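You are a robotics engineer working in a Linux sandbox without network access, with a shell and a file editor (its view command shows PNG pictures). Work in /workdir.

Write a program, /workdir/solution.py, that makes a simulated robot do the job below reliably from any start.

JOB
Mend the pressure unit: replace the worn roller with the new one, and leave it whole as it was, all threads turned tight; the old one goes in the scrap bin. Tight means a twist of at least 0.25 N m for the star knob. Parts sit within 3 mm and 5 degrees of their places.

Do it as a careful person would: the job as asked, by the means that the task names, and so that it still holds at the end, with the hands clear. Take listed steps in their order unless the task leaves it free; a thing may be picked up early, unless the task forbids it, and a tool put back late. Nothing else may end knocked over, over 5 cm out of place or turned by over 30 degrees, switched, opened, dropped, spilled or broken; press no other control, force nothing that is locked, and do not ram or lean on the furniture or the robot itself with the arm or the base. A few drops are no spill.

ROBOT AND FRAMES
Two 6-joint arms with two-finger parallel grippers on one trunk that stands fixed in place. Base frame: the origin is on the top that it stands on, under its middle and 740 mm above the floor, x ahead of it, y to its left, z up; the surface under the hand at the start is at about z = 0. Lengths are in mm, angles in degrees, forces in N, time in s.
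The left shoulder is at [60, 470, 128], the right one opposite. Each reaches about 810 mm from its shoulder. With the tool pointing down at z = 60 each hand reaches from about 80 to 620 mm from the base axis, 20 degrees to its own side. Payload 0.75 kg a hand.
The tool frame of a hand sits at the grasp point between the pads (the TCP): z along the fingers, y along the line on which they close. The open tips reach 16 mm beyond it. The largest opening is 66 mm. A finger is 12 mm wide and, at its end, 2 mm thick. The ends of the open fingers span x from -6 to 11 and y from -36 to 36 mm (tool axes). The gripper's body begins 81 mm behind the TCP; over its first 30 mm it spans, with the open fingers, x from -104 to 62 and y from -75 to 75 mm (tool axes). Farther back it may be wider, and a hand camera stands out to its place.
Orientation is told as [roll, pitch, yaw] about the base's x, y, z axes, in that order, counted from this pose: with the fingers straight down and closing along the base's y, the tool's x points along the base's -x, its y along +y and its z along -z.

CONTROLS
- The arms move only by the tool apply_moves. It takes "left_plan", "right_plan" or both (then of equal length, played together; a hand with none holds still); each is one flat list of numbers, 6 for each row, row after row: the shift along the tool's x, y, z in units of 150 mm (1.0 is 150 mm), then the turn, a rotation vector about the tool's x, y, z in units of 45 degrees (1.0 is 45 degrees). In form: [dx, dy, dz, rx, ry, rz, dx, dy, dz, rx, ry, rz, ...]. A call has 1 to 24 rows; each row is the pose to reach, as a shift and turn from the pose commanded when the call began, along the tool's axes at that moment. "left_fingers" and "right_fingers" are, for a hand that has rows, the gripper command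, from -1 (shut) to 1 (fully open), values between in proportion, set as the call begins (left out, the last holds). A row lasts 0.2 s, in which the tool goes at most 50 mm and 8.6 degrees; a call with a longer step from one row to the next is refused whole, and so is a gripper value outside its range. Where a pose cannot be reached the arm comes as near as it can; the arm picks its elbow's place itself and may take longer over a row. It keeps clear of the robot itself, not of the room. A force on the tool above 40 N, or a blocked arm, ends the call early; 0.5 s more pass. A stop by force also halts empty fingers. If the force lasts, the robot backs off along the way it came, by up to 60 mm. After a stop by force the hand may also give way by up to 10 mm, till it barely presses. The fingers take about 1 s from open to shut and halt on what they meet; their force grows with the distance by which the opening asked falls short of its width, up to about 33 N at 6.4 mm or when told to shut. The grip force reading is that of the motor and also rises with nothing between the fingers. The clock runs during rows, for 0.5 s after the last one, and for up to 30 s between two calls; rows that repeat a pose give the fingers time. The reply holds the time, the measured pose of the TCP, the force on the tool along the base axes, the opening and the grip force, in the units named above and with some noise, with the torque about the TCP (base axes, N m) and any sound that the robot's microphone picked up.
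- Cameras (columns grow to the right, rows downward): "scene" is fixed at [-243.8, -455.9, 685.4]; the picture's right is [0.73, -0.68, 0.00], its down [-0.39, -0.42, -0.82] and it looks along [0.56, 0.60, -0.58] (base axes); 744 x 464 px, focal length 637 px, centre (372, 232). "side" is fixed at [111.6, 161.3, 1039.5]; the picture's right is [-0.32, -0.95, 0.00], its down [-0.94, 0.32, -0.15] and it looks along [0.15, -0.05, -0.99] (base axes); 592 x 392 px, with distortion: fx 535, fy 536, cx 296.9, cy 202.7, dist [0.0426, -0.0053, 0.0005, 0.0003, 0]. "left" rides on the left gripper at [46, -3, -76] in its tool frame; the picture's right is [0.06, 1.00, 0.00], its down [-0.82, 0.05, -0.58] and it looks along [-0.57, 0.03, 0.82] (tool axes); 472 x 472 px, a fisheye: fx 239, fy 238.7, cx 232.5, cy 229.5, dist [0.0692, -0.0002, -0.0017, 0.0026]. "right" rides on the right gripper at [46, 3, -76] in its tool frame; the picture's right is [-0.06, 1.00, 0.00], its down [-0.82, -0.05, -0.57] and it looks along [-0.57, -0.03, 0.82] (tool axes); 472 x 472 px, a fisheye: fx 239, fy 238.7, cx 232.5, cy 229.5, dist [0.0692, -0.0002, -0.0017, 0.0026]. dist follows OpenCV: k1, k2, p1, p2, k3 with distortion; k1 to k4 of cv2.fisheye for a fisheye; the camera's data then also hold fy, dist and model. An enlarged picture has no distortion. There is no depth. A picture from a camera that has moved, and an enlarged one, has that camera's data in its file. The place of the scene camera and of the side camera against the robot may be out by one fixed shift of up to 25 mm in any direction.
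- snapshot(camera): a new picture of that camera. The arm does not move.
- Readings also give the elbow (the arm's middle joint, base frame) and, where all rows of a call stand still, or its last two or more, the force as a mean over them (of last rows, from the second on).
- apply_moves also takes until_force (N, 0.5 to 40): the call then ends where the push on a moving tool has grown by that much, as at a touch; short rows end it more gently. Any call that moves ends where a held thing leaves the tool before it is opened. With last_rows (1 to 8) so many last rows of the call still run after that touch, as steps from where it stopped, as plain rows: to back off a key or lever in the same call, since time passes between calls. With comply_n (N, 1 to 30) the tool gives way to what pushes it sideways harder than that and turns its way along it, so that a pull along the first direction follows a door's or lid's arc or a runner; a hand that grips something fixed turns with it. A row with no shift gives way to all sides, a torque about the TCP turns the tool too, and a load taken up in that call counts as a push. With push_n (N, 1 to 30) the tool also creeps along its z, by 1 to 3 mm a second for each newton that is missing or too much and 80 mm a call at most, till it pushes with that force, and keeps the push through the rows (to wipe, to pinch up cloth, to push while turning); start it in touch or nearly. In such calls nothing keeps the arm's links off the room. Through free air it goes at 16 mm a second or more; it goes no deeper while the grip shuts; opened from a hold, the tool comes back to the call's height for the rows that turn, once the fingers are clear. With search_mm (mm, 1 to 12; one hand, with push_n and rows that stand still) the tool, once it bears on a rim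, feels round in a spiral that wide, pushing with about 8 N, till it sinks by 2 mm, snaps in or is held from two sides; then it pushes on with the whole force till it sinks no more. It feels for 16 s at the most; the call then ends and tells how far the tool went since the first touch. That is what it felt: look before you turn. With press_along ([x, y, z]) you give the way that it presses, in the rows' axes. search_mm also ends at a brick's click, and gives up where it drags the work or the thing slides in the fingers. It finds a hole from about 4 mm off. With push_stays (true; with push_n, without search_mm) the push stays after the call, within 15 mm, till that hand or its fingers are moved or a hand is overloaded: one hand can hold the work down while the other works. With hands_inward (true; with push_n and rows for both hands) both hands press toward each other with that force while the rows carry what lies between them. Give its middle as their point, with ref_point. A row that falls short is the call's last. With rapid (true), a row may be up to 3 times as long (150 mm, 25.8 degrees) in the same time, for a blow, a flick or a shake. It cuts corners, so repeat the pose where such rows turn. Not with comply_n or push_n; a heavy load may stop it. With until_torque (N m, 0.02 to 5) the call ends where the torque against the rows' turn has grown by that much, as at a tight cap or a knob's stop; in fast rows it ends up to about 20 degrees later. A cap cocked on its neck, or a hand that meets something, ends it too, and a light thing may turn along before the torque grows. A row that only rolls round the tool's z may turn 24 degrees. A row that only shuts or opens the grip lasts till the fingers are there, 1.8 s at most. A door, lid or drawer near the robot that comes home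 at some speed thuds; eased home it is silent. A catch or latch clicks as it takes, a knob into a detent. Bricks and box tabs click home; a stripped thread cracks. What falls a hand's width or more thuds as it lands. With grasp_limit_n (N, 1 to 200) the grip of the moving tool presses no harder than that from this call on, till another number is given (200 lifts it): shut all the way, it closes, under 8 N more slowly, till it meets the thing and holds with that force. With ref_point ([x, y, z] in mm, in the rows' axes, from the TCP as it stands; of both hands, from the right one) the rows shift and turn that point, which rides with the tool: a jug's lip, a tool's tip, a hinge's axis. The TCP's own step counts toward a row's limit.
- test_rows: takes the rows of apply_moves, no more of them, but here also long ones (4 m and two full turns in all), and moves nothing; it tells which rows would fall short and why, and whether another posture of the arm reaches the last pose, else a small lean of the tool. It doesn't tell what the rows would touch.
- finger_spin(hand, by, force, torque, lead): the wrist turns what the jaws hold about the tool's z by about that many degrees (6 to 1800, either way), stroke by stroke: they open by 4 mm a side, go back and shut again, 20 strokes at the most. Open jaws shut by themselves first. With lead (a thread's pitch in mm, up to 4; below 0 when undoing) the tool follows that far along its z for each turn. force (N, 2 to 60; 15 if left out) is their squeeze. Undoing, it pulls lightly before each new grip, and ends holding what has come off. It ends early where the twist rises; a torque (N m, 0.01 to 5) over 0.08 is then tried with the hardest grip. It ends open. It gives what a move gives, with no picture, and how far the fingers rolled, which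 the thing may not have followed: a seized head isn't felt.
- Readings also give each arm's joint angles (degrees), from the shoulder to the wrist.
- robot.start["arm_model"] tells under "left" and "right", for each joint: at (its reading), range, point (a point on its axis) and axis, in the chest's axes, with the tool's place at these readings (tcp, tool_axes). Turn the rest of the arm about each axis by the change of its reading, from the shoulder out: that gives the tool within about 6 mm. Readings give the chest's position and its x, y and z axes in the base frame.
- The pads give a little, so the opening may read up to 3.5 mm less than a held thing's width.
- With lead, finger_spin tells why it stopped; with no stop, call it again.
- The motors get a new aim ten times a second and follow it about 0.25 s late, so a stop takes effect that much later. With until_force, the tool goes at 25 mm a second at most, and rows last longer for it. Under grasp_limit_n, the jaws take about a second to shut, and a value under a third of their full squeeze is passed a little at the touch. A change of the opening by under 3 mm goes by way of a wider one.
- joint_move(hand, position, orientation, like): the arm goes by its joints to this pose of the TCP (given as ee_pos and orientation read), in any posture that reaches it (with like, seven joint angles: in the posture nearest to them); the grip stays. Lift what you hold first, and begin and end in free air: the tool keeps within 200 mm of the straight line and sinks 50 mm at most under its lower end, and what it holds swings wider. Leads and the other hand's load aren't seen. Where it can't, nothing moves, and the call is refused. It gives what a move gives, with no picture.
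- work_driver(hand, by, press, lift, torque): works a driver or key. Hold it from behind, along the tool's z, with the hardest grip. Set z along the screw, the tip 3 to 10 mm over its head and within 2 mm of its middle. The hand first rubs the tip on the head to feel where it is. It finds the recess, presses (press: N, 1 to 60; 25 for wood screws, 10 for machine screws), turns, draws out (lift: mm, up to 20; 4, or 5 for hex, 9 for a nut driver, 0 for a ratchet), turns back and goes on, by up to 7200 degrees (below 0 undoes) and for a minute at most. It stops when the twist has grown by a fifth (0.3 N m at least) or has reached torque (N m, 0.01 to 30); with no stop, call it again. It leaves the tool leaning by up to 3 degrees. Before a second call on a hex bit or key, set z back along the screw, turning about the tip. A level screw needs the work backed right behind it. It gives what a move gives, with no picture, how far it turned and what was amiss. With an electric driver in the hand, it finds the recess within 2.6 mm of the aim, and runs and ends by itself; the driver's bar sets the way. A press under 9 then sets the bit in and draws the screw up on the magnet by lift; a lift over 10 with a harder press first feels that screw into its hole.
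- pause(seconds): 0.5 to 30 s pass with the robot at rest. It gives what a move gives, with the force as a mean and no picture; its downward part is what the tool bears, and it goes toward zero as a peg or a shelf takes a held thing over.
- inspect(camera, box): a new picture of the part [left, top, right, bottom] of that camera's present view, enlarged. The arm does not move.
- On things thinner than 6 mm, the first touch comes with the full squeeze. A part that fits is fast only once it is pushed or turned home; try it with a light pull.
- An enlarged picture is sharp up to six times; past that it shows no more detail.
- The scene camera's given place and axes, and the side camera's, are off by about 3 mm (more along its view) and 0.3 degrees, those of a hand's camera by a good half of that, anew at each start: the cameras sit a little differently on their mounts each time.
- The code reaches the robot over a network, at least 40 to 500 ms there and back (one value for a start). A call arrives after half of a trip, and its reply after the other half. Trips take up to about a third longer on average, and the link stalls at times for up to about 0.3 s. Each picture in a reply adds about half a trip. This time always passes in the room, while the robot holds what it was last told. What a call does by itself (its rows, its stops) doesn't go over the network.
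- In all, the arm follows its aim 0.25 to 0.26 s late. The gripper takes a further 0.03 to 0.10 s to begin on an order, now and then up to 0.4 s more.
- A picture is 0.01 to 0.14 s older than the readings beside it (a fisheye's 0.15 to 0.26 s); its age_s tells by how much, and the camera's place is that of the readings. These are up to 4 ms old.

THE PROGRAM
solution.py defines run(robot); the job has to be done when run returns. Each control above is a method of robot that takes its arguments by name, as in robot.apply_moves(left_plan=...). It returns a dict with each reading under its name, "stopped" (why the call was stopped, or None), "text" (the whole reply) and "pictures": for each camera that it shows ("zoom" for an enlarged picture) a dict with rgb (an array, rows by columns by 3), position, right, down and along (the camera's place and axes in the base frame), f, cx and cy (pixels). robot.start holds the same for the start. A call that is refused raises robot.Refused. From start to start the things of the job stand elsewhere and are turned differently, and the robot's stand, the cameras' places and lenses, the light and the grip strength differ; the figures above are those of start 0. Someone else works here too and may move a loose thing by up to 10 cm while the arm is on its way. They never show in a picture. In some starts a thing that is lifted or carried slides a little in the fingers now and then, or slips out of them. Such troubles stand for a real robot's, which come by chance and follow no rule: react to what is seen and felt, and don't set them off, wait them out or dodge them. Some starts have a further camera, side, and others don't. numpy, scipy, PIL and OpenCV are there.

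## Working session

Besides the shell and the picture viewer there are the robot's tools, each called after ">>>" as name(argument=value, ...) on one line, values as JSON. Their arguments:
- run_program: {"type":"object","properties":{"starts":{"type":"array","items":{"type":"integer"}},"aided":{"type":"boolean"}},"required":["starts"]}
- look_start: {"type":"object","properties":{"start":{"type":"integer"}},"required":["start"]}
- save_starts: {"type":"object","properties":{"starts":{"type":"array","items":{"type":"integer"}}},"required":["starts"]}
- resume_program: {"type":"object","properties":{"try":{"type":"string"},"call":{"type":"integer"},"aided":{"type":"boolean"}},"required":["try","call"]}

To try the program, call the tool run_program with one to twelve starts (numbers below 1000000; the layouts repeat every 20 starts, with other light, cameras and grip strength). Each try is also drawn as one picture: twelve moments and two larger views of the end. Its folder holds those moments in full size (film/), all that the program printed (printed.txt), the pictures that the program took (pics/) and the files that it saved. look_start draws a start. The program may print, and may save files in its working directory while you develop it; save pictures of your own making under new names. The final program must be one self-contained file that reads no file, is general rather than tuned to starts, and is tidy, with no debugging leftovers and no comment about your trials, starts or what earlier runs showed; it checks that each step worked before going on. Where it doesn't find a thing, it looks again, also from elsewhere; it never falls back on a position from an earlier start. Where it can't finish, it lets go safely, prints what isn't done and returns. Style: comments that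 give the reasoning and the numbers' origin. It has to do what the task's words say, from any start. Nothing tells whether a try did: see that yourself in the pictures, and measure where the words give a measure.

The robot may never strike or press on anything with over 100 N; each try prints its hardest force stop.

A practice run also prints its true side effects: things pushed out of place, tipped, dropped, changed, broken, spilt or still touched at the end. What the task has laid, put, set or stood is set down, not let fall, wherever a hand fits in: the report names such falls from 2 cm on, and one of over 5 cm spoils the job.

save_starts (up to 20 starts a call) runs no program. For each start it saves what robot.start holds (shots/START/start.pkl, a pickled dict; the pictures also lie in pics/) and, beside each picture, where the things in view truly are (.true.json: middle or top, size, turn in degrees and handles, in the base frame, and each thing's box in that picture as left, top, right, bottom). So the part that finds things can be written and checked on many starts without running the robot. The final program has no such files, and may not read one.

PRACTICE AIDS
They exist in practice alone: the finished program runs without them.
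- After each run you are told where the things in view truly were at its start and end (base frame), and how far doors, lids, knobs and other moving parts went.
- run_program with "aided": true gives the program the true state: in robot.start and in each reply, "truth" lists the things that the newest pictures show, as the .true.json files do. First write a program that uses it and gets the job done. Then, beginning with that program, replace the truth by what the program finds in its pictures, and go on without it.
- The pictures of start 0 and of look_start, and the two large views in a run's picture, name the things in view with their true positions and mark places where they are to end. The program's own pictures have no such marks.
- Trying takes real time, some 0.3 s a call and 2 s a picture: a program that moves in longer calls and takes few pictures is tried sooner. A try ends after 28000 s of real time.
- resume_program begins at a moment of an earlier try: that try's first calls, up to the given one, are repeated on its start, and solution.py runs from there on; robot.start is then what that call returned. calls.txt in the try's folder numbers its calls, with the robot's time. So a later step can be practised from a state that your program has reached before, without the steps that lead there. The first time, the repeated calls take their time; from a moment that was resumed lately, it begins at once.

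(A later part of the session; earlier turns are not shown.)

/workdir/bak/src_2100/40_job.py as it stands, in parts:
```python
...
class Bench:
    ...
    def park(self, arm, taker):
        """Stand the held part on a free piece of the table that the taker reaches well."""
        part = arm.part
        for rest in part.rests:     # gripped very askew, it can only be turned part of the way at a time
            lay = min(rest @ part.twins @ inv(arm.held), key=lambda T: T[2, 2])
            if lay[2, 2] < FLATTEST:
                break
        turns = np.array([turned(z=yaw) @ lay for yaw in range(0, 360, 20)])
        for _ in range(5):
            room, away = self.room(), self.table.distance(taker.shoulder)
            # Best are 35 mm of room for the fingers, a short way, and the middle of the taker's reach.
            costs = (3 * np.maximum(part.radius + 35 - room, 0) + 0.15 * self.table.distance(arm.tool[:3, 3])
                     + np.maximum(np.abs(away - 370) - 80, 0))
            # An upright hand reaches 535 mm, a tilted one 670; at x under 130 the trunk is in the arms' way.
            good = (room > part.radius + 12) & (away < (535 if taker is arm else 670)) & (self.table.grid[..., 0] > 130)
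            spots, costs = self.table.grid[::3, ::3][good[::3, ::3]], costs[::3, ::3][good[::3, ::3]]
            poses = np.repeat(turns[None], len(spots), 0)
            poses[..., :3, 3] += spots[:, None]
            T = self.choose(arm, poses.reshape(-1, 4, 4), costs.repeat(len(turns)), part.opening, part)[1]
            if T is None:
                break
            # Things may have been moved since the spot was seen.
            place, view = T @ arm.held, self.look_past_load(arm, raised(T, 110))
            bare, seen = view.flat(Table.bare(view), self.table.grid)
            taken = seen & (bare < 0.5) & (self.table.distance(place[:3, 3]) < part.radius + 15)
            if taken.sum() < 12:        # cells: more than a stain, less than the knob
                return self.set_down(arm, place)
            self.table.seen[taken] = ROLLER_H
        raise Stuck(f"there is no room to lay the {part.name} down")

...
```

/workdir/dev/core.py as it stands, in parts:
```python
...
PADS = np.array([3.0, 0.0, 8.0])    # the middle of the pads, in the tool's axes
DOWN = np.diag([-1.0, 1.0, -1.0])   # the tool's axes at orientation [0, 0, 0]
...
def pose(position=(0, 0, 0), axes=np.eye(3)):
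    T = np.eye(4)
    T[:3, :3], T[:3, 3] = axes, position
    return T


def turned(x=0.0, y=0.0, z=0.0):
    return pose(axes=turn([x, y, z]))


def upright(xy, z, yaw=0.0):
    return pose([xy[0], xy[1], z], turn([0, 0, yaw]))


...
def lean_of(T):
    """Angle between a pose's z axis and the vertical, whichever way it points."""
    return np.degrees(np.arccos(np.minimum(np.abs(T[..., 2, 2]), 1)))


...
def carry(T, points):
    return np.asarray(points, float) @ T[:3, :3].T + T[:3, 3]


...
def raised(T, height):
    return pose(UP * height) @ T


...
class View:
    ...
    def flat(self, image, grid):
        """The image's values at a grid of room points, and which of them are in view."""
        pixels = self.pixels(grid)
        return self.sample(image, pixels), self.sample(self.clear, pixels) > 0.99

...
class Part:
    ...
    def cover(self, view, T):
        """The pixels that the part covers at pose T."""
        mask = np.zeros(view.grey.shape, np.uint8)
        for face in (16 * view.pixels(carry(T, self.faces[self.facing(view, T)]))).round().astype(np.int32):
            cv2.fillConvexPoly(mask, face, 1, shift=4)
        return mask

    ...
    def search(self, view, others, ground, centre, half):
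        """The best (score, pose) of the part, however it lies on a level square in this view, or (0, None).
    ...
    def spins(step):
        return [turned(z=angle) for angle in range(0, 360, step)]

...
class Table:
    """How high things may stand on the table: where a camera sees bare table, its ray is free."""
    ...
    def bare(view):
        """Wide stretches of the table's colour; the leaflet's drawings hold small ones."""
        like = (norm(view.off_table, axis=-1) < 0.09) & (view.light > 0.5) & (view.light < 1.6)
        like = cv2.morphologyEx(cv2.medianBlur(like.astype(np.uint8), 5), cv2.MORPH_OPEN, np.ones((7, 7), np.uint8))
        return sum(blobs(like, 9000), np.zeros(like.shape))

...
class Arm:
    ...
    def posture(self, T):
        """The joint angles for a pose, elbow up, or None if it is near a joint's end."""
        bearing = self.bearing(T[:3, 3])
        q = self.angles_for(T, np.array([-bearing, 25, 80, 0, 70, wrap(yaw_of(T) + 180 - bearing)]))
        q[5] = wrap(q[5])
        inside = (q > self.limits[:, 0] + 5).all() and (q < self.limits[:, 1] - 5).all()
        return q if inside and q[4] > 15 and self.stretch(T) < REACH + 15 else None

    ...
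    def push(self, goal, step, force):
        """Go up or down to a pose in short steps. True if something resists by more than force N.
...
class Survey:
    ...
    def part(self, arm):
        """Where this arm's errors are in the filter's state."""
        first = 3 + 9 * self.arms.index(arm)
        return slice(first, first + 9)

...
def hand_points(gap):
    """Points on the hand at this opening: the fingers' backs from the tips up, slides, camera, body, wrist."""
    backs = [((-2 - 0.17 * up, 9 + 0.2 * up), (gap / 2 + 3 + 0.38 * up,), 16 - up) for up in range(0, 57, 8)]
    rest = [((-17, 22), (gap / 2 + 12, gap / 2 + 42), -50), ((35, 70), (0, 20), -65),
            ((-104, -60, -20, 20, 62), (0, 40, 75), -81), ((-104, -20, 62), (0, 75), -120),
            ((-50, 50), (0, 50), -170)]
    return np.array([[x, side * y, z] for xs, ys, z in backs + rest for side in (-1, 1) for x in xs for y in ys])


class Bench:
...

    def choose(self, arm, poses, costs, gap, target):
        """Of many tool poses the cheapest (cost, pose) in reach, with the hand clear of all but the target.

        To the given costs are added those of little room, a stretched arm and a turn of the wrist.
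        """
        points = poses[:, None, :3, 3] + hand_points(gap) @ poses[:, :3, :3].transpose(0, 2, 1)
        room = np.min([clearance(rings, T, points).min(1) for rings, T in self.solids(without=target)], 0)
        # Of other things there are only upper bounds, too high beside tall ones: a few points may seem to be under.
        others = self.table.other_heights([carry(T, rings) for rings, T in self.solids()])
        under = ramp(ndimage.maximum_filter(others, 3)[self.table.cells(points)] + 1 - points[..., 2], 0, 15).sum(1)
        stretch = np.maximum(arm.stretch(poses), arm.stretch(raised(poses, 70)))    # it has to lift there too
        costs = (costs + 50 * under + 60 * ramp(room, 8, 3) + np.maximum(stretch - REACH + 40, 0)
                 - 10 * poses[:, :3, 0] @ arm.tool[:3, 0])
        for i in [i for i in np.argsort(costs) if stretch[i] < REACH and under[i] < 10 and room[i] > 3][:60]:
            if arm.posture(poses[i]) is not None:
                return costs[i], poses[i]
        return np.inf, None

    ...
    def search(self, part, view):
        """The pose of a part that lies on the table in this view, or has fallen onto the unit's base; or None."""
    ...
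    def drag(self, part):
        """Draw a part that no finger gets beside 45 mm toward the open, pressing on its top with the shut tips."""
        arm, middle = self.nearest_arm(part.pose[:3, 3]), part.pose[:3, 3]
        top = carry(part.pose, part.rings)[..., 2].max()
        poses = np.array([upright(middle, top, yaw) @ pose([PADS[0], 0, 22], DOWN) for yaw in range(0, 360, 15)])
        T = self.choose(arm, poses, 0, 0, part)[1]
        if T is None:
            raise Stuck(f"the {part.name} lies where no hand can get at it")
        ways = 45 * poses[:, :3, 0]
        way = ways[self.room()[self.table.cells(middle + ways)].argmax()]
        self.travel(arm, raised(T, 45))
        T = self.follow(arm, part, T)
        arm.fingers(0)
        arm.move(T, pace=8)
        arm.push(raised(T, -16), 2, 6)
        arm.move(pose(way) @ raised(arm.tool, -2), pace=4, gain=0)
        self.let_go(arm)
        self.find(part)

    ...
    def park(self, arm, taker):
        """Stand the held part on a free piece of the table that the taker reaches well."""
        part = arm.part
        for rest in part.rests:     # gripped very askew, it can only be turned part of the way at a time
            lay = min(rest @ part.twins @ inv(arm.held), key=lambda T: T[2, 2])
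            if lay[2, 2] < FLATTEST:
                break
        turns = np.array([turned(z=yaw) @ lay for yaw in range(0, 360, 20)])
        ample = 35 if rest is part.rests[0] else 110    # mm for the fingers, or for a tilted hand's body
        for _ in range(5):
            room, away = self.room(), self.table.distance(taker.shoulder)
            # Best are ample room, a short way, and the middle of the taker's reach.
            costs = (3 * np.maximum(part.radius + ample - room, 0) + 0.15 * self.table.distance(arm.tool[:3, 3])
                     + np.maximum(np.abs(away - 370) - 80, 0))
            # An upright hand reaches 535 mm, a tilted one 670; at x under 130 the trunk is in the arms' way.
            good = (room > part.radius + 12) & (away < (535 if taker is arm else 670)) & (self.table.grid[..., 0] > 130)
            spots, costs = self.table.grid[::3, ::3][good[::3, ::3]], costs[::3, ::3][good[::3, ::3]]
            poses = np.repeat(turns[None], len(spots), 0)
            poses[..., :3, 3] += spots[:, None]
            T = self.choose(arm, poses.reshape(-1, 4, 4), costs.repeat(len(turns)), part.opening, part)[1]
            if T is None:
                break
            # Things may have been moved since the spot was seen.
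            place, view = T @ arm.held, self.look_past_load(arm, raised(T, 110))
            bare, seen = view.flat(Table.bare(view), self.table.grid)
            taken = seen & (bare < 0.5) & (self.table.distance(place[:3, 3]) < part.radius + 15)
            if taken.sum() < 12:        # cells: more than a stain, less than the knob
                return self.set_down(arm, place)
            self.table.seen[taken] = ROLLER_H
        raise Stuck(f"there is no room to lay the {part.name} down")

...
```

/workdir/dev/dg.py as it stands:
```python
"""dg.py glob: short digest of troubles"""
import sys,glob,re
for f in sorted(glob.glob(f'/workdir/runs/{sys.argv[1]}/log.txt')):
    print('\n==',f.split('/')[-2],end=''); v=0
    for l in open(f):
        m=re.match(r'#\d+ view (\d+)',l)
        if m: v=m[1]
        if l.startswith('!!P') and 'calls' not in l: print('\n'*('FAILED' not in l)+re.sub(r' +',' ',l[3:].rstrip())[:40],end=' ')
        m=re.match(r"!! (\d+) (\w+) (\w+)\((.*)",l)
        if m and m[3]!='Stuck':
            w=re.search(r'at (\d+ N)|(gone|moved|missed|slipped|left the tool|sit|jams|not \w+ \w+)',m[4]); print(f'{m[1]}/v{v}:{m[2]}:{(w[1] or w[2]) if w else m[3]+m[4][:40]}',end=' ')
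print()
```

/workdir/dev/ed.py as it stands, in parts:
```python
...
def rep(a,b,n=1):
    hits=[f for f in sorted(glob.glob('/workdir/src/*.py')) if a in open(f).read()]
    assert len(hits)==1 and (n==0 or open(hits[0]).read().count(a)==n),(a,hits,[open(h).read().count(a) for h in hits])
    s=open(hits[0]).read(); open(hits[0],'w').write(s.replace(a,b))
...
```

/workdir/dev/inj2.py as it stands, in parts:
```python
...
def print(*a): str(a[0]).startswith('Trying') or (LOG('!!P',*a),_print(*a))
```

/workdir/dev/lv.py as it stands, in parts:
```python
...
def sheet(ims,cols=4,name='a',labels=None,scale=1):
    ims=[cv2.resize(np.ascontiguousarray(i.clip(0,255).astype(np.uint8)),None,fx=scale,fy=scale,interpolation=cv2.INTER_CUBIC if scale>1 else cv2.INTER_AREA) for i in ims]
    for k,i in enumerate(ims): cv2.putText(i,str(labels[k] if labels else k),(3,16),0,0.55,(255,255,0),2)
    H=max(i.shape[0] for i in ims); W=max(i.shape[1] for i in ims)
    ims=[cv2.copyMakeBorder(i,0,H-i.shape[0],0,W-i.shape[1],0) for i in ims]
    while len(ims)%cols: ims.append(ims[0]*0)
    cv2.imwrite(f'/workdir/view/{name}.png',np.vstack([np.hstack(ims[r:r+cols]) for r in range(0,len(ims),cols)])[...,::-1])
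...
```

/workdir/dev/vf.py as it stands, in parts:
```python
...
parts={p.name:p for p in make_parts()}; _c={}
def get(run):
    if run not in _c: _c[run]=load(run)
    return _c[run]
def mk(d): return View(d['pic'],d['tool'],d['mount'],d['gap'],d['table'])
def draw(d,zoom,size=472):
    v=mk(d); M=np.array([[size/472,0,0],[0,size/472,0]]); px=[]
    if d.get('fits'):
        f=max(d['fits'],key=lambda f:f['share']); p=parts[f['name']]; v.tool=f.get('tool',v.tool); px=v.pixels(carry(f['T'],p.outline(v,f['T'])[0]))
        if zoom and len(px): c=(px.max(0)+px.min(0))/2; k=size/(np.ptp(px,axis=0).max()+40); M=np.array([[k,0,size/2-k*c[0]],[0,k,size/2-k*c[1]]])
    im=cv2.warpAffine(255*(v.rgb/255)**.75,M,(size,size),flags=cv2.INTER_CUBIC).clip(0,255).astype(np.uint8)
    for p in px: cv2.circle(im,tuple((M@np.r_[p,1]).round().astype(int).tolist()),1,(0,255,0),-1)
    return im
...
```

>>> run_program(starts=[21,25,26,30], aided=true)

```text
start 21: the program ran to its end; ended at 1083 s after 714 calls; force stops 0; side effects: none; picture: runs/037_start21/film.png
truly, at the start (base frame, mm): steel roller middle [280.0, 145.0, 51.0], turned -90.0 degrees; new roller middle [147.0, -86.0, 23.0], turned 19.0 degrees; bridge plate middle [280.0, 100.0, 79.0], turned -90.0 degrees; star knob middle [280.0, 100.0, 96.0], turned -90.0 degrees; worn roller middle [280.0, 55.0, 51.0], turned -90.0 degrees; scrap bin top [311.0, -146.0, 4.0], turned -71.0 degrees; scrap bin middle [311.0, -146.0, 25.0], turned -71.0 degrees; leaflet middle [494.0, 206.0, 133.0], turned -74.0 degrees; pressure unit base middle [280.0, 100.0, 46.0], turned -90.0 degrees; label roll middle [130.0, 20.0, 20.0], turned -90.0 degrees; glue slug middle [630.0, -380.0, 25.0], turned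 -90.0 degrees
truly, at the end (base frame, mm): steel roller middle [280.0, 145.0, 51.0], turned -90.0 degrees; new roller middle [147.0, -86.0, 23.0], turned 19.0 degrees; bridge plate middle [129.0, 159.0, 5.0], turned -81.0 degrees; star knob middle [178.0, -56.0, 15.0], turned -171.0 degrees; worn roller middle [237.0, 329.0, 27.0], turned -100.0 degrees; scrap bin top [311.0, -146.0, 4.0], turned -71.0 degrees; scrap bin middle [311.0, -146.0, 25.0], turned -71.0 degrees; leaflet middle [494.0, 206.0, 133.0], turned -74.0 degrees; pressure unit base middle [280.0, 100.0, 46.0], turned -90.0 degrees; label roll middle [104.0, 22.0, 20.0], turned -88.0 degrees; glue slug middle [630.0, -380.0, 25.0], turned -90.0 degrees
  FAILED v18-23 the star knob lies where no hand can get at it
  FAILED v92-129 the worn roller can't be taken the right way up
calls 714 t 1082.6 cpu 61

start 25: the program ran to its end; ended at 907 s after 562 calls; force stops 0; side effects: none; picture: runs/037_start25/film.png
truly, at the start (base frame, mm): steel roller middle [330.0, 195.0, 51.0], turned -90.0 degrees; new roller middle [239.0, -22.0, 23.0], turned -80.0 degrees; bridge plate middle [330.0, 150.0, 79.0], turned -90.0 degrees; star knob middle [330.0, 150.0, 96.0], turned -90.0 degrees; worn roller middle [330.0, 105.0, 51.0], turned -90.0 degrees; scrap bin top [326.0, -205.0, 4.0], turned -58.0 degrees; leaflet middle [512.0, 192.0, 133.0], turned -93.0 degrees; pressure unit base middle [330.0, 150.0, 46.0], turned -90.0 degrees; scrap bin middle [326.0, -205.0, 25.0], turned -58.0 degrees; label roll middle [180.0, 70.0, 20.0], turned -90.0 degrees
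truly, at the end (base frame, mm): steel roller middle [330.0, 195.0, 51.0], turned -90.0 degrees; new roller middle [239.0, -22.0, 23.0], turned -80.0 degrees; bridge plate middle [383.0, 146.0, 31.0], turned -90.0 degrees; star knob middle [398.0, 153.0, 13.0], turned -152.0 degrees; worn roller middle [209.0, 180.0, 23.0], turned 35.0 degrees; scrap bin top [327.0, -206.0, 4.0], turned -58.0 degrees; label roll middle [179.0, 69.0, 20.0], turned -90.0 degrees; pressure unit base middle [330.0, 150.0, 46.0], turned -90.0 degrees; scrap bin middle [327.0, -206.0, 25.0], turned -58.0 degrees; leaflet middle [539.0, 191.0, 133.0], turned -88.0 degrees
  FAILED v41-43 the star knob lies where no hand can get at it
  FAILED v57-60 the bridge plate lies where no hand can get at it
calls 562 t 906.9 cpu 45

start 26: the program ran to its end; ended at 1084 s after 697 calls; force stops 3, the hardest at 43 N; side effects: none; picture: runs/037_start26/film.png
truly, at the start (base frame, mm): steel roller middle [280.0, 145.0, 51.0], turned -90.0 degrees; new roller middle [333.0, -56.0, 23.0], turned 66.0 degrees; bridge plate middle [280.0, 100.0, 79.0], turned -90.0 degrees; star knob middle [280.0, 100.0, 96.0], turned -90.0 degrees; worn roller middle [280.0, 55.0, 51.0], turned -90.0 degrees; scrap bin top [164.0, -189.0, 4.0], turned -96.0 degrees; pressure unit base middle [280.0, 100.0, 46.0], turned -90.0 degrees; scrap bin middle [164.0, -189.0, 25.0], turned -96.0 degrees; leaflet middle [584.0, 180.0, 133.0], turned -96.0 degrees; label roll middle [130.0, 20.0, 20.0], turned -90.0 degrees
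truly, at the end (base frame, mm): steel roller middle [280.0, 145.0, 51.0], turned -90.0 degrees; new roller middle [333.0, -56.0, 23.0], turned 66.0 degrees; bridge plate middle [215.0, 573.0, 5.0], turned 121.0 degrees; star knob middle [29.0, 53.0, 15.0], turned 130.0 degrees; worn roller middle [131.0, 116.0, 23.0], turned 113.0 degrees; scrap bin top [164.0, -190.0, 4.0], turned -96.0 degrees; label roll middle [111.0, 17.0, 20.0], turned -91.0 degrees; pressure unit base middle [280.0, 100.0, 46.0], turned -90.0 degrees; scrap bin middle [164.0, -190.0, 25.0], turned -96.0 degrees; glue slug middle [630.0, -380.0, 25.0], turned -90.0 degrees; leaflet middle [584.0, 180.0, 133.0], turned -96.0 degrees
  FAILED v56-87 the star knob is nowhere to be seen
  FAILED v90-108 there is no room to lay the bridge plate down
calls 697 t 1084.4 cpu 78

start 30: the program ran to its end; ended at 1059 s after 716 calls; force stops 0; side effects: pu worn was dropped, not set down; picture: runs/037_start30/film.png
truly, at the start (base frame, mm): steel roller middle [330.0, 195.0, 51.0], turned -90.0 degrees; new roller middle [195.0, -24.0, 23.0], turned -74.0 degrees; bridge plate middle [330.0, 150.0, 79.0], turned -90.0 degrees; star knob middle [330.0, 150.0, 96.0], turned -90.0 degrees; worn roller middle [330.0, 105.0, 51.0], turned -90.0 degrees; scrap bin top [437.0, -189.0, 4.0], turned -104.0 degrees; pressure unit base middle [330.0, 150.0, 46.0], turned -90.0 degrees; scrap bin middle [437.0, -189.0, 25.0], turned -104.0 degrees; leaflet middle [551.0, 153.0, 133.0], turned -102.0 degrees; label roll middle [180.0, 70.0, 20.0], turned -90.0 degrees
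truly, at the end (base frame, mm): steel roller middle [330.0, 195.0, 51.0], turned -90.0 degrees; new roller middle [195.0, -24.0, 23.0], turned -74.0 degrees; bridge plate middle [441.0, 191.0, 5.0], turned -95.0 degrees; star knob middle [374.0, 419.0, 13.0], turned -119.0 degrees; worn roller middle [423.0, 91.0, 28.0], turned 175.0 degrees; pressure unit base middle [330.0, 150.0, 46.0], turned -90.0 degrees; scrap bin middle [437.0, -189.0, 25.0], turned -104.0 degrees; label roll middle [172.0, 67.0, 20.0], turned -86.0 degrees; leaflet middle [562.0, 150.0, 133.0], turned -101.0 degrees
  FAILED v107-108 the bridge plate lies where no hand can get at it
  FAILED v132-135 the worn roller lies where no hand can get at it
calls 716 t 1059.2 cpu 70
```

```bash
cd /workdir; python3 dev/dg.py '037*' | cut -c1-250
```

```text
== 037_start21
 knob0 v18 [ 99 -103 15] tilt 43 111/v20:follow:gone  FAILED v18-23 the star knob lies where  
 plate0 v26 [-12 49 42] tilt 36 167/v35:follow:moved 182/v37:close:missed 193/v39:follow:moved 
 plate1 v49 [ -18 -104 5] tilt 0 
 plate2 v55 [ 65 -96 5] tilt 0 
 plate3 v65 [ -1 -83 5] tilt 180 
 worn0 v76 [ 108 -106 28] tilt 90 
 worn1 v92 [ 88 -116 28] tilt 90  FAILED v92-129 the worn roller can't be 
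== 037_start25
 knob0 v18 [ -3 -38 38] tilt 0 
 knob1 v41 [ 8 67 19] tilt 156  FAILED v41-43 the star knob lies where  
 plate0 v46 [ -20 -127 5] tilt 0 
 plate1 v52 [ -5 -97 5] tilt 180 
 plate2 v57 [ 5 52 31] tilt 90  FAILED v57-60 the bridge plate lies whe 
 worn0 v63 [ 17 -111 23] tilt 180 
 worn1 v68 [251 -22 27] tilt 90 
 worn2 v89 [138 70 28] tilt 90 554/v98:look_past_load:slipped 555/v98:let_go:left the tool 
== 037_start26
 knob0 v22 [12 87 13] tilt 180 
 knob1 v43 [208 -18 15] tilt 50 216/v44:follow:moved 
 knob2 v56 [ 60 -251 15] tilt 51  FAILED v56-87 the star knob is nowhere  
 plate0 v90 [ 3 46 47] tilt 42  FAILED v90-108 there is no room to lay  
 worn0 v115 [ 22 -100 23] tilt 180 
 worn1 v121 [145 -19 28] tilt 90 561/v123:take:40 N 571/v124:take:40 N 581/v125:take:43 N 
 worn2 v140 [105 -78 23] tilt 0 
== 037_start30
 knob0 v18 [210 24 13] tilt 0 
 knob1 v29 [-107 116 13] tilt 180 
 knob2 v57 [-84 90 13] tilt 180 343/v65:follow:gone 360/v69:follow:gone 370/v71:follow:moved 
 plate0 v97 [-37 -78 5] tilt 180 
 plate1 v107 [-45 109 5] tilt 0  FAILED v107-108 the bridge plate lies w 
 worn0 v111 [ 8 -101 28] tilt 90 
 worn1 v127 [ -45 -157 23] tilt 180 
 worn2 v132 [56 94 28] tilt 90  FAILED v132-135 the worn roller lies wh 
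```

```bash
cd /workdir; awk '/!!P worn1/{p=1} p' runs/037_start21/log.txt | grep -E '^>>>? ?>? ?(take|park|set_down|plan_grip|drag|find) |^<<<<? plan_grip|TRUTH|^!!|gap 5[45].*fingers: -1|fingers: -1' | cut -c1-170 | head -70
```

```text
!!P worn1 v92 [  88 -116   28] tilt 90
>>>> find worn roller #512 t815.1
>>> plan_grip left worn roller 180 0 #517 t824.7
<<< plan_grip 149.41 [169.7  16.4  34.2]
>>> plan_grip right worn roller 180 0 #517 t824.7
<<< plan_grip 163.50 [169.7  16.4  34.2]
>>> take left worn roller [169.7  16.4  34.2] #517 t824.7
      TRUTH worn roller [168.0, 13.0, 28.0] -93.0 90
#528 841.8 l {plan: 2, fingers: -1.0} -> [171.2  16.5  35.8] [ -0.1 -15.0 178.1] F[ 0.1 -1.0 -0.5] Tz 0.0 gap 55.5
      TRUTH worn roller [169.0, 15.0, 60.0] -93.0 90
>>> park left left #530 t843.6
      TRUTH worn roller [170.0, 17.0, 153.0] -92.0 90
      TRUTH worn roller [199.0, 336.0, 154.0] -101.0 90
      TRUTH worn roller [199.0, 336.0, 149.0] -101.0 90
>>>> set_down left [240.0 330.0  28.0] #534 t850.8
      TRUTH worn roller [200.0, 336.0, 155.0] -101.0 90
      TRUTH worn roller [238.0, 329.0, 154.0] -100.0 90
      TRUTH worn roller [238.0, 328.0, 48.0] -101.0 90
      TRUTH worn roller [238.0, 328.0, 34.0] -102.0 90
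      TRUTH worn roller [238.0, 329.0, 31.0] -101.0 90
      TRUTH worn roller [237.0, 329.0, 30.0] -101.0 90
      TRUTH worn roller [237.0, 328.0, 29.0] -102.0 90
      TRUTH worn roller [237.0, 328.0, 28.0] -101.0 90
      TRUTH worn roller [237.0, 330.0, 28.0] -101.0 90
>>> plan_grip left worn roller 180 0 #547 t867.8
<<< plan_grip 138.11 [236.1 330.3  36.8]
>>> plan_grip right worn roller 180 0 #547 t867.8
<<< plan_grip inf None
>>> take left worn roller [236.1 330.3  36.8] #547 t867.8
#557 878.7 l {plan: 2, fingers: -1.0} -> [235.6 332.7  36.6] [ -0.1 -15.8 170.1] F[ 5.4 -3.8  0.5] Tz -0.07 gap 54.9
      TRUTH worn roller [237.0, 331.0, 57.0] -101.0 90
>>> park left left #559 t880.5
      TRUTH worn roller [238.0, 332.0, 153.0] -100.0 90
      TRUTH worn roller [200.0, 336.0, 150.0] -100.0 90
>>>> set_down left [240.0 330.0  28.0] #562 t884.6
      TRUTH worn roller [200.0, 336.0, 154.0] -101.0 90
      TRUTH worn roller [237.0, 329.0, 151.0] -101.0 90
      TRUTH worn roller [236.0, 329.0, 47.0] -101.0 90
      TRUTH worn roller [237.0, 329.0, 34.0] -101.0 90
      TRUTH worn roller [237.0, 329.0, 32.0] -102.0 91
      TRUTH worn roller [237.0, 328.0, 30.0] -101.0 90
      TRUTH worn roller [238.0, 328.0, 28.0] -101.0 90
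      TRUTH worn roller [237.0, 328.0, 28.0] -101.0 90
      TRUTH worn roller [237.0, 325.0, 28.0] -100.0 90
>>> plan_grip left worn roller 180 0 #575 t901.5
<<< plan_grip 136.59 [237.4 330.3  36.6]
>>> plan_grip right worn roller 180 0 #575 t901.5
<<< plan_grip inf None
>>> take left worn roller [237.4 330.3  36.6] #575 t901.5
      TRUTH worn roller [237.0, 325.0, 28.0] -101.0 90
#584 912.0 l {plan: 2, fingers: -1.0} -> [236.8 326.7  36.8] [ -0.2 -15.3 170.0] F[-3.8  1.9  1.8] Tz 0.03 gap 55.8
      TRUTH worn roller [237.0, 324.0, 58.0] -101.0 90
>>> park left left #586 t913.8
      TRUTH worn roller [237.0, 325.0, 153.0] -100.0 90
      TRUTH worn roller [200.0, 335.0, 153.0] -100.0 90
      TRUTH worn roller [200.0, 336.0, 149.0] -101.0 90
>>>> set_down left [240.0 330.0  28.0] #590 t919.2
      TRUTH worn roller [201.0, 336.0, 153.0] -101.0 90
      TRUTH worn roller [239.0, 330.0, 152.0] -101.0 90
      TRUTH worn roller [238.0, 330.0, 48.0] -101.0 90
      TRUTH worn roller [238.0, 329.0, 34.0] -102.0 90
      TRUTH worn roller [238.0, 329.0, 32.0] -101.0 90
      TRUTH worn roller [237.0, 329.0, 30.0] -102.0 90
      TRUTH worn roller [237.0, 329.0, 28.0] -101.0 90
      TRUTH worn roller [237.0, 329.0, 28.0] -100.0 90
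      TRUTH worn roller [237.0, 327.0, 28.0] -100.0 90
>>> plan_grip left worn roller 180 0 #604 t938.0
<<< plan_grip 136.79 [237.0 330.3  36.6]
>>> plan_grip right worn roller 180 0 #604 t938.0
<<< plan_grip inf None
```

```bash
cd /workdir; awk '/!!P plate0/{p=1} /!!P worn0/{exit} p' runs/037_start26/log.txt | grep -E '^>+ (take|park|set_down|plan_grip|drag|find|look_past_load) |^<+ plan_grip|TRUTH|^!!|fingers: -1' | cut -c1-170 | head -60
```

```text
!!P plate0 v90 [ 3 46 47] tilt 42
>>>> find bridge plate #383 t640.4
>>> plan_grip left bridge plate 180 range(-50, 51, 25) #405 t681.1
<<< plan_grip 146.45 [340.0 102.5  50.9]
>>> plan_grip right bridge plate 180 range(-50, 51, 25) #405 t681.1
<<< plan_grip inf None
>>> take left bridge plate [340.0 102.5  50.9] #405 t681.1
      TRUTH bridge plate [327.0, 101.0, 47.0] -148.0 42
#414 693.9 l {plan: 2, fingers: -1.0} -> [335.2 103.8  51.3] [15.4 15.4 18.8] F[ 2.5 -3.6  0.2] Tz 0.01 gap 30.4
      TRUTH bridge plate [328.0, 101.0, 74.0] -147.0 41
>>> park left left #416 t695.6
>>>> look_past_load left [388.4 283.8 128.6] #416 t695.6
      TRUTH bridge plate [325.0, 105.0, 164.0] -147.0 41
      TRUTH bridge plate [417.0, 292.0, 147.0] -157.0 27
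>>>> look_past_load left [433.4 433.8 128.6] #419 t700.6
      TRUTH bridge plate [463.0, 444.0, 144.0] -158.0 27
>>>> look_past_load left [373.8 583.3 128.6] #421 t703.8
      TRUTH bridge plate [398.0, 604.0, 147.0] -138.0 27
>>>> look_past_load left [313.8 493.3 128.6] #423 t706.9
      TRUTH bridge plate [338.0, 514.0, 146.0] -138.0 27
>>>> look_past_load left [133.8 178.3 128.6] #425 t709.7
      TRUTH bridge plate [156.0, 194.0, 141.0] -138.0 27
!! 427 park Stuck('there is no room to lay the bridge plate down') 
!!P   FAILED v90-108 there is no room to lay the bridge plate down
      TRUTH bridge plate [156.0, 193.0, 164.0] -137.0 27
>> park left left #429 t717.1
>>> look_past_load left [268.0 312.8 129.3] #429 t717.1
      TRUTH bridge plate [292.0, 329.0, 144.0] -138.0 27
>>> look_past_load left [417.1 149.6 129.3] #431 t719.8
      TRUTH bridge plate [447.0, 146.0, 144.0] -178.0 27
>>> look_past_load left [177.1 269.6 129.3] #433 t723.2
      TRUTH bridge plate [207.0, 263.0, 146.0] -178.0 27
>>> look_past_load left [208.2 602.4 129.3] #435 t726.4
      TRUTH bridge plate [219.0, 576.0, 144.0] 122.0 27
!! 437 park Stuck('there is no room to lay the bridge plate down') 
      TRUTH bridge plate [219.0, 577.0, 140.0] 122.0 27
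      TRUTH bridge plate [219.0, 576.0, 138.0] 122.0 27
      TRUTH bridge plate [218.0, 576.0, 134.0] 122.0 27
      TRUTH bridge plate [219.0, 576.0, 131.0] 122.0 27
      TRUTH bridge plate [218.0, 576.0, 128.0] 122.0 27
      TRUTH bridge plate [219.0, 576.0, 125.0] 122.0 27
      TRUTH bridge plate [219.0, 576.0, 123.0] 122.0 27
      TRUTH bridge plate [218.0, 576.0, 119.0] 122.0 27
      TRUTH bridge plate [218.0, 575.0, 116.0] 122.0 27
      TRUTH bridge plate [218.0, 575.0, 113.0] 122.0 27
      TRUTH bridge plate [218.0, 575.0, 110.0] 122.0 27
      TRUTH bridge plate [218.0, 576.0, 105.0] 122.0 28
      TRUTH bridge plate [218.0, 576.0, 103.0] 122.0 27
      TRUTH bridge plate [218.0, 576.0, 99.0] 122.0 27
      TRUTH bridge plate [219.0, 576.0, 97.0] 122.0 27
      TRUTH bridge plate [219.0, 576.0, 94.0] 122.0 27
      TRUTH bridge plate [219.0, 576.0, 92.0] 122.0 28
      TRUTH bridge plate [219.0, 575.0, 89.0] 122.0 28
      TRUTH bridge plate [219.0, 575.0, 87.0] 122.0 28
      TRUTH bridge plate [218.0, 576.0, 83.0] 122.0 28
      TRUTH bridge plate [219.0, 576.0, 80.0] 122.0 27
      TRUTH bridge plate [218.0, 575.0, 77.0] 122.0 28
      TRUTH bridge plate [219.0, 575.0, 74.0] 122.0 28
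      TRUTH bridge plate [220.0, 576.0, 71.0] 122.0 28
      TRUTH bridge plate [219.0, 576.0, 69.0] 122.0 28
```

```bash
cd /workdir; cat > dev/sl.py <<'E'
"""sl.py: real slips in all logs"""
import glob,re,sys
for f in sorted(glob.glob('/workdir/runs/'+(sys.argv[1] if sys.argv[1:] else '*')+'/log.txt')):
    L=open(f).read().split('\n'); last=None
    for i,l in enumerate(L):
        if re.match(r"!! \d+ \w+ Retry\('the .* slipped out",l):
            name=re.search(r"the (.*) has",l)[1]
            C=[x for x in L[:i] if re.match(r'#\d+ \d',x)]
            g=[x for x in C if 'fingers: -1' in x][-1]
            P=lambda x: (float(x.split()[1]),[round(float(v)) for v in re.search(r'-> \[(.*?)\]',x)[1].split()])
            nxt=[x for x in L[i:] if re.search(r'fit v \d+ '+name+r' (0\.[89]|1\.)',x)][:1]
            m=nxt and re.search(r'\] \[(.*?)\] z\[(.*?)\]',nxt[0])
            print(f.split('/')[-2],name,l.split()[2],'grip',P(g)[1],'| %.0f'%(P(C[-2])[0]-P(g)[0]),P(C[-2])[1],'%.0f'%(P(C[-1])[0]-P(g)[0]),P(C[-1])[1],'->',m and [round(float(v)) for v in (m[1]+' '+m[2]).split()])
E
python3 dev/sl.py
```

```text
011_start0 star knob start_knob grip [212, 193, 20] | 16 [331, 152, 110] 18 [332, 149, 110] -> [331, 153, 102, 0, 0, 57]
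013_start0 bridge plate push grip [329, 157, 90] | 6 [330, 155, 110] 8 [330, 155, 118] -> [329, 154, 78, 0, 0, 57]
015_start24 bridge plate push grip [198, 317, 16] | 87 [329, 366, 45] 88 [330, 366, 45] -> []
032_start23 worn roller push grip [334, 110, 57] | 12 [334, 110, 88] 14 [335, 108, 100] -> [334, 106, 50, 0, 0, 57]
032_start23 worn roller look_past_load grip [244, 148, 35] | 2 [245, 148, 64] 6 [246, 148, 145] -> [177, 153, 22, 0, 0, 57]
034_start28 bridge plate look_past_load grip [190, 133, 16] | 5 [192, 134, 103] 10 [140, 165, 123] -> [140, 99, 3, 0, 0, 57]
035_start54 new roller align grip [336, 1, 27] | 2 [335, 4, 47] 4 [325, 20, 136] -> [333, 12, 23, 0, 0, 57]
036_start59 worn roller look_past_load grip [138, -30, 29] | 2 [138, -31, 54] 5 [138, -30, 155] -> [126, -33, 23, 0, 0, 57]
036_start60 worn roller push grip [331, 112, 55] | 21 [332, 113, 129] 23 [331, 113, 143] -> [331, 110, 50, 0, 0, 57]
036_start63 new roller set_down grip [296, -32, 29] | 15 [135, 164, 152] 18 [140, 160, 60] -> [124, 151, 24, 0, 0, 57]
037_start25 worn roller look_past_load grip [211, 184, 28] | 2 [211, 184, 58] 4 [212, 184, 95] -> [210, 181, 23, 0, 0, 57]
```

```bash
cd /workdir; awk '/^#405 /{p=1} /^#419 /{exit} p' runs/037_start26/log.txt | grep -E 'fit v' | cut -c1-190 | sort -k4,4n -k7,7r | awk '{c[$4]++; if(c[$4]<=3)print}'; awk '/^#55[5-9] /{p=1} /^#563 /{exit} p' runs/037_start26/log.txt | cut -c1-220 | head -24; python3 dev/vf.py 037_start26:90,96,98,123
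```

```text
  . fit v 99 bridge plate 0.81 [ 9.2  3.2 11.9 -2.9 45.4 -7.7] [331.7 103.1  40.9] z[40.8 -0.3 40.2] yaw 29.8 in hand [ 49.0  15.4 109.1] true ([328.0, 99.0, 47.0], -148.0, 42)
  . fit v 99 bridge plate 0.42 [ 2.3  4.2  0.2  0.0 -0.0  8.3] [324.9 105.2   5.2] z[-0.0 -0.0 57.3] yaw 23.3 in hand [ 54.7  11.1 144.9] true ([328.0, 99.0, 47.0], -148.0, 42)
  . fit v 99 bridge plate 0.41 [ 1.8  4.1  0.1  0.0  0.0 -6.7] [324.4 105.1   5.1] z[ 0.0 -0.0 57.3] yaw 23.3 in hand [ 54.8  10.6 144.9] true ([328.0, 99.0, 47.0], -148.0, 42)
  . fit v 100 bridge plate 0.80 [-5.6  0.5 -1.2 -0.5  0.8 -1.0] [326.1 103.6  39.7] z[41.4 -0.7 39.6] yaw -151.3 in hand [ 3.8 -6.1 71.6] true ([328.0, 99.0, 47.0], -148.0, 42)
  . fit v 101 bridge plate 0.74 [ 0.9  0.0  2.3 -0.8  1.6  1.0] [327.0 103.7  42.0] z[42.5  0.5 38.5] yaw -150.2 in hand [ 5.4  0.3 12.0] true ([328.0, 99.0, 47.0], -148.0, 42)
  . fit v 102 bridge plate 0.83 [-1.6  0.3 -0.5 -4.4 18.0  5.5] [326.9 105.3  68.7] z[42.2  0.0 38.8] yaw -149.4 in hand [ 5.0  0.5 12.8] true ([328.0, 101.0, 74.0], -147.0, 41)
  . fit v 102 bridge plate 0.77 [-0.2  1.1 -1.9  0.5 -0.6  0.3] [327.4 105.6  68.1] z[42.2  0.2 38.7] yaw -149.4 in hand [ 4.4  0.6 13.3] true ([328.0, 101.0, 74.0], -147.0, 41)
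#555 893.0 r {plan: 15} -> [ 259.6 -352.3  230.6] [-0.2  0.1 -0.1] F[7.1 5.4 3.3] Tz -0.01 gap 65.9
#556 897.0 l {plan: 17} -> [263.2 -17.7 123.4] [-0.2 30.2 87.9] F[-4.8 11.2 -0.3] Tz -0.09 gap 66.1
#557 898.6 l {plan: 5} -> [262.4 -17.8  88.7] [-0.2 30.3 88.2] F[ 2.4 -2.4  4.6] Tz -0.11 gap 66.1
>>>> follow left worn roller [261.5 -32.4  32.0] #557 t898.6
#558 view 123
  . fit v 123 worn roller 0.88 [ 1.4 -1.1  0.6  0.4 -0.0  0.6] [262.8 -38.1  27.1] z[ 1.0 57.3  0.1] yaw -0.3 in hand [-13.6  -0.8  63.4] true ([260.0, -41.0, 28.0], 0.0, 90)
<<<< follow [262.8 -33.5  32.6]
#559 899.8 l {plan: 3} -> [262.5 -12.9  67.8] [-0.0 29.9 89.0] F[ 0.9 -3.0  5.2] Tz -0.09 gap 66.1
#560 900.8 l {plan: 2, fingers: 1.0} -> [262.7 -12.8  66.8] [-0.0 29.8 89.1] F[-0.4 -1.2  3.3] Tz -0.11 gap 66.1
#561 903.0 l {plan: 11} -> [267.7 -23.9  51.5] [ 0.8 29.9 91.8] F[ 2.4 -4.5  1.9] Tz 0.14 gap 66.1 stops so far: 1, the hardest at 40 N stopped in row 8 (left hand): the force on the tool passed its limit at 40 N (the re
!! 561 stops so far: 1, the hardest at 40 N stopped in row 8 (left hand): the force on the tool passed its limit at 40 N (the readings are from after the stop); the commanded pose is now the measured one
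!! 561 take Retry('a move was stopped (stopped in row 8 (left hand): the force on the tool passed its limit at 40 N (the readings are from after the stop); the commanded pose is now the measured one)') 
>> recover #561 t903.0
>>> lift_clear left #561 t903.0
<<< lift_clear False
>>> unload left #561 t903.0
>>>> let_go left #561 t903.0
#562 903.7 l {plan: 1} -> [267.5 -24.2  53.4] [ 0.5 30.2 91.1] F[ 3.8 -4.5 -4.4] Tz -0.1 gap 66.1 stops so far: 1, the hardest at 40 N
```

View /workdir/view/a.png

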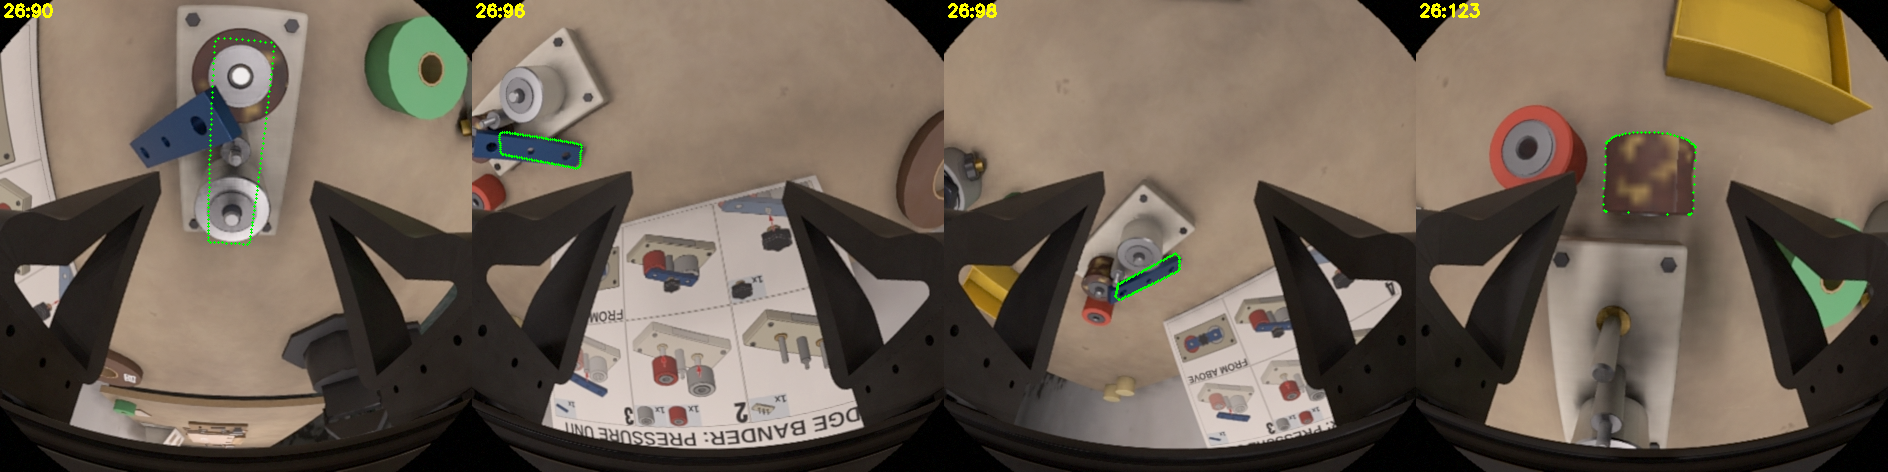

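```bash
cd /workdir; grep -E 'fit v 10[3-6] ' runs/037_start26/log.txt | cut -c1-190 | sort -k4,4n -k7,7r | awk '{c[$4]++; if(c[$4]<=1)print}'; cat > dev/x3.py <<'E'
from vf import *
ims=[]
for i in (103,104):
    d=get('037_start26')[i]; v=mk(d); im=draw(d,False); ims.append(im)
    f=max(d['fits'],key=lambda f:f['share']); v.clear*=1-parts[f['name']].cover(v,f['T'])
    b=Table.bare(v); im=im.copy(); im[(b<.5)&(v.clear>.5)]=(255,0,255); ims.append(im)
sheet(ims,4,'a',['']*4)
E
python3 dev/x3.py
```

```text
  . fit v 103 bridge plate 0.77 [  2.8   0.9   6.4   6.6 -18.7   0.2] [422.7 296.8 136.6] z[-0.0  0.5 57.3] yaw -159.5 in hand [ 4.3  0.4 13.8] true ([417.0, 292.0, 147.0], -157.0, 27)
  . fit v 104 bridge plate 0.79 [-0.2 -0.1  7.1  0.1 -0.0  0.0] [468.6 446.9 134.4] z[-0.0  0.2 57.3] yaw -159.7 in hand [ 4.4  0.4 13.6] true ([463.0, 444.0, 144.0], -158.0, 27)
  . fit v 105 bridge plate 0.78 [  1.9   1.5   0.4  12.5 -15.6   0.1] [402.8 607.2 136.5] z[-0.5 -0.0 57.3] yaw -140.2 in hand [ 4.0  0.4 13.6] true ([398.0, 604.0, 147.0], -138.0, 27)
  . fit v 106 bridge plate 0.79 [  1.4   1.1  14.2  12.7 -15.5   0.0] [342.9 518.2 135.6] z[-0.3  0.1 57.3] yaw -139.9 in hand [ 4.2  0.4 13.6] true ([338.0, 514.0, 146.0], -138.0, 27)
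```

View /workdir/view/a.png

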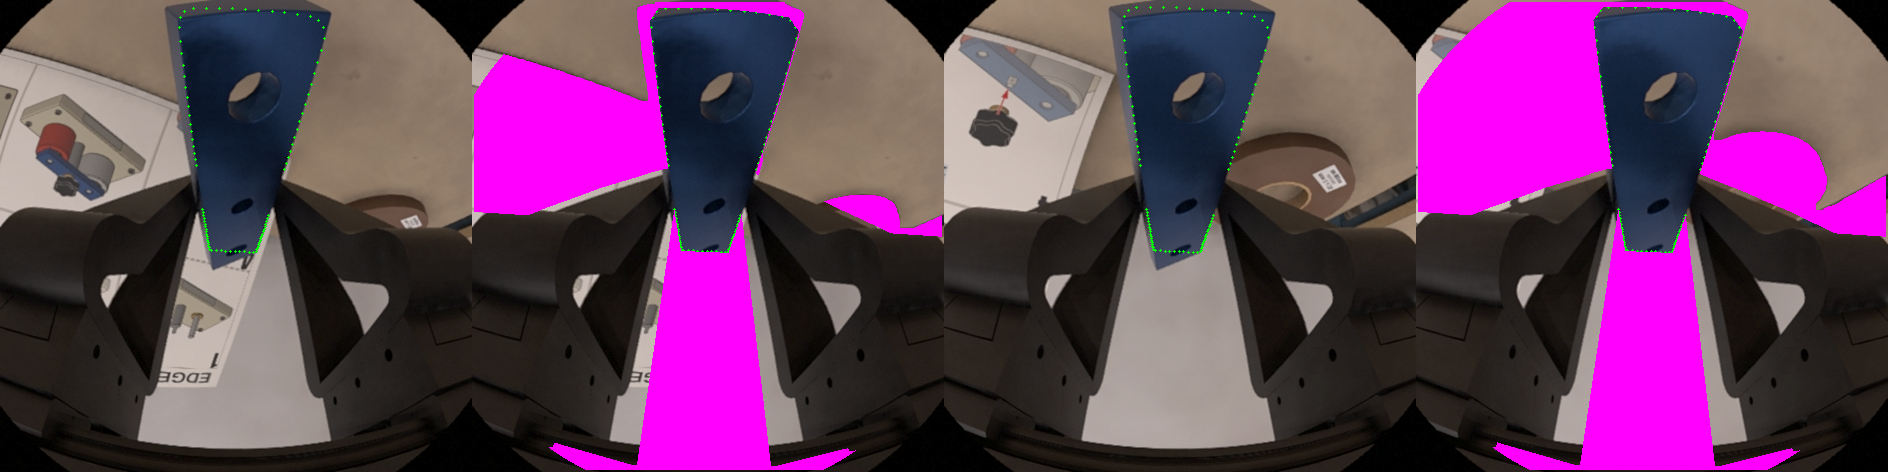

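```bash
cd /workdir/dev; cat ed.py; cat inj3.py; cat mk.py; cat > /tmp/p1.py <<'E'
from ed import *
rep('''((-104, -60, -20, 20, 62), (0, 40, 75), -81), ((-104, -20, 62), (0, 75), -120),''',
    '''((-104, -75, -45, -15, 20, 62), (8, 25, 42, 59, 75), -81), ((-104, -20, 62), (0, 75), -120),''')
rep('''    def choose(self, arm, poses, costs, gap, target):''','''    def choose(self, arm, poses, costs, gap, target, then=()):''')
rep('''a stretched arm and a turn of the wrist.
        """
        points = poses[:, None, :3, 3] + hand_points(gap) @ poses[:, :3, :3].transpose(0, 2, 1)''',
'''a stretched arm and a turn of the wrist.
        then are further poses, in the tool's frame, that have to be possible as well.
        """
        stages = np.array([pose(), *then])
        hand = np.concatenate([carry(stage, hand_points(gap)) for stage in stages])
        points = poses[:, None, :3, 3] + hand @ poses[:, :3, :3].transpose(0, 2, 1)''')
rep('''room[i] > 3][:60]:
            if arm.posture(poses[i]) is not None:''','''room[i] > 3][:300]:
            if all(arm.posture(T) is not None for T in poses[i] @ stages):''')
rep('''        ample = 35 if rest is part.rests[0] else 110    # mm for the fingers, or for a tilted hand's body
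''','''        slanting = inv(lay) @ raised(turned(x=45) @ turned(z=90) @ pose(axes=DOWN), rest[2, 3])
        then = [] if rest is part.rests[0] else [slanting]      # the next grip, half way toward its top
''')
rep('''# Best are ample room, a short way, and the middle of the taker's reach.''','''# Best are 35 mm of room for the fingers, a short way, and the middle of the taker's reach.''')
rep('part.radius + ample - room','part.radius + 35 - room')
rep('''costs.repeat(len(turns)), part.opening, part)[1]''','''costs.repeat(len(turns)), part.opening, part, then)[1]''')
rep('''            bare, seen = view.flat(Table.bare(view), self.table.grid)
''','''            view.clear = cv2.erode(view.clear, np.ones((25, 25)))       # the load may sit more askew than it seems
            bare, seen = view.flat(Table.bare(view), self.table.grid)
''')
rep('''        poses = np.array([upright(middle, top, yaw) @ pose([PADS[0], 0, 22], DOWN) for yaw in range(0, 360, 15)])
        T = self.choose(arm, poses, 0, 0, part)[1]
''','''        spins = np.array([upright(middle, top + 8, yaw) for yaw in range(0, 360, 15)])
        poses = np.concatenate([spins @ turned(y=tilt) @ pose([PADS[0], 0, 16], DOWN) for tilt in range(-45, 46, 15)])
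        T = self.choose(arm, poses, lean_of(poses) ** 2 / 40, 0, part)[1]
''')
rep('ways = 45 * poses[:, :3, 0]','ways = 45 * spins[:, :3, 0]')
rep('arm.push(raised(T, -16), 2, 6)','arm.push(raised(T, -18), 2, 6)')
E
python3 - < /tmp/p1.py; cd ..; python3 dev/mk.py; cat src/*.py | awk 'length>120'
```

```text
import glob
def rep(a,b,n=1):
    hits=[f for f in sorted(glob.glob('/workdir/src/*.py')) if a in open(f).read()]
    assert len(hits)==1 and (n==0 or open(hits[0]).read().count(a)==n),(a,hits,[open(h).read().count(a) for h in hits])
    s=open(hits[0]).read(); open(hits[0],'w').write(s.replace(a,b))
def between(a,b,new):
    hits=[f for f in sorted(glob.glob('/workdir/src/*.py')) if a in open(f).read()]; assert len(hits)==1,(a,hits)
    s=open(hits[0]).read(); assert s.count(a)==1,a; i=s.index(a); j=s.index(b,i+len(a)) if b else len(s); open(hits[0],'w').write(s[:i]+new+s[j:])
# resume after a drop: find the part, fetch it, park it
def _run(robot):
    job=Job(robot); part=getattr(job,_KEY); job.lost=[part]
    try: job.attempt(job.recover); job.attempt(lambda:(job.fetch(job.fitter,part),job.park(job.fitter,job.fitter))); print('recovered')
    except Stuck as e: print('FAILED',e)
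"""mk.py [run checkpoint [extra.py]]: dev solution"""
import sys,glob,zlib,base64,pickle
core=''.join(open(f).read() for f in sorted(glob.glob('/workdir/src/*.py'))); open('/workdir/dev/core.py','w').write(core)
s=core+open('/workdir/dev/hooks.py').read()
if len(sys.argv)>2:
    b=open(f'/workdir/runs/{sys.argv[1]}/state_{sys.argv[2]}.pkl','rb').read(); print('resume at call',pickle.loads(b)['n'])
    s+=f"\n_RESUME=({sys.argv[2] if sys.argv[2].isdigit() else 99},{base64.b64encode(zlib.compress(b))!r})\n"
if len(sys.argv) in (2,4): s+=open(sys.argv[-1]).read()
open('/workdir/solution.py','w').write(s); compile(s,'s','exec')
import os,runpy,io,contextlib; os.makedirs('/tmp/smoke',exist_ok=True); os.chdir('/tmp/smoke')
class Fake:
    start=pickle.load(open('/workdir/shots/0/start.pkl','rb')); Refused=KeyError
    def __getattr__(s,n): sys.stdout=sys.__stdout__; print('smoke ok'); sys.stdout.flush(); os._exit(0)
Fake.start.setdefault('truth',[]); runpy.run_path('/workdir/solution.py')['run'](Fake()); print('SMOKE FAILED')
smoke ok
```

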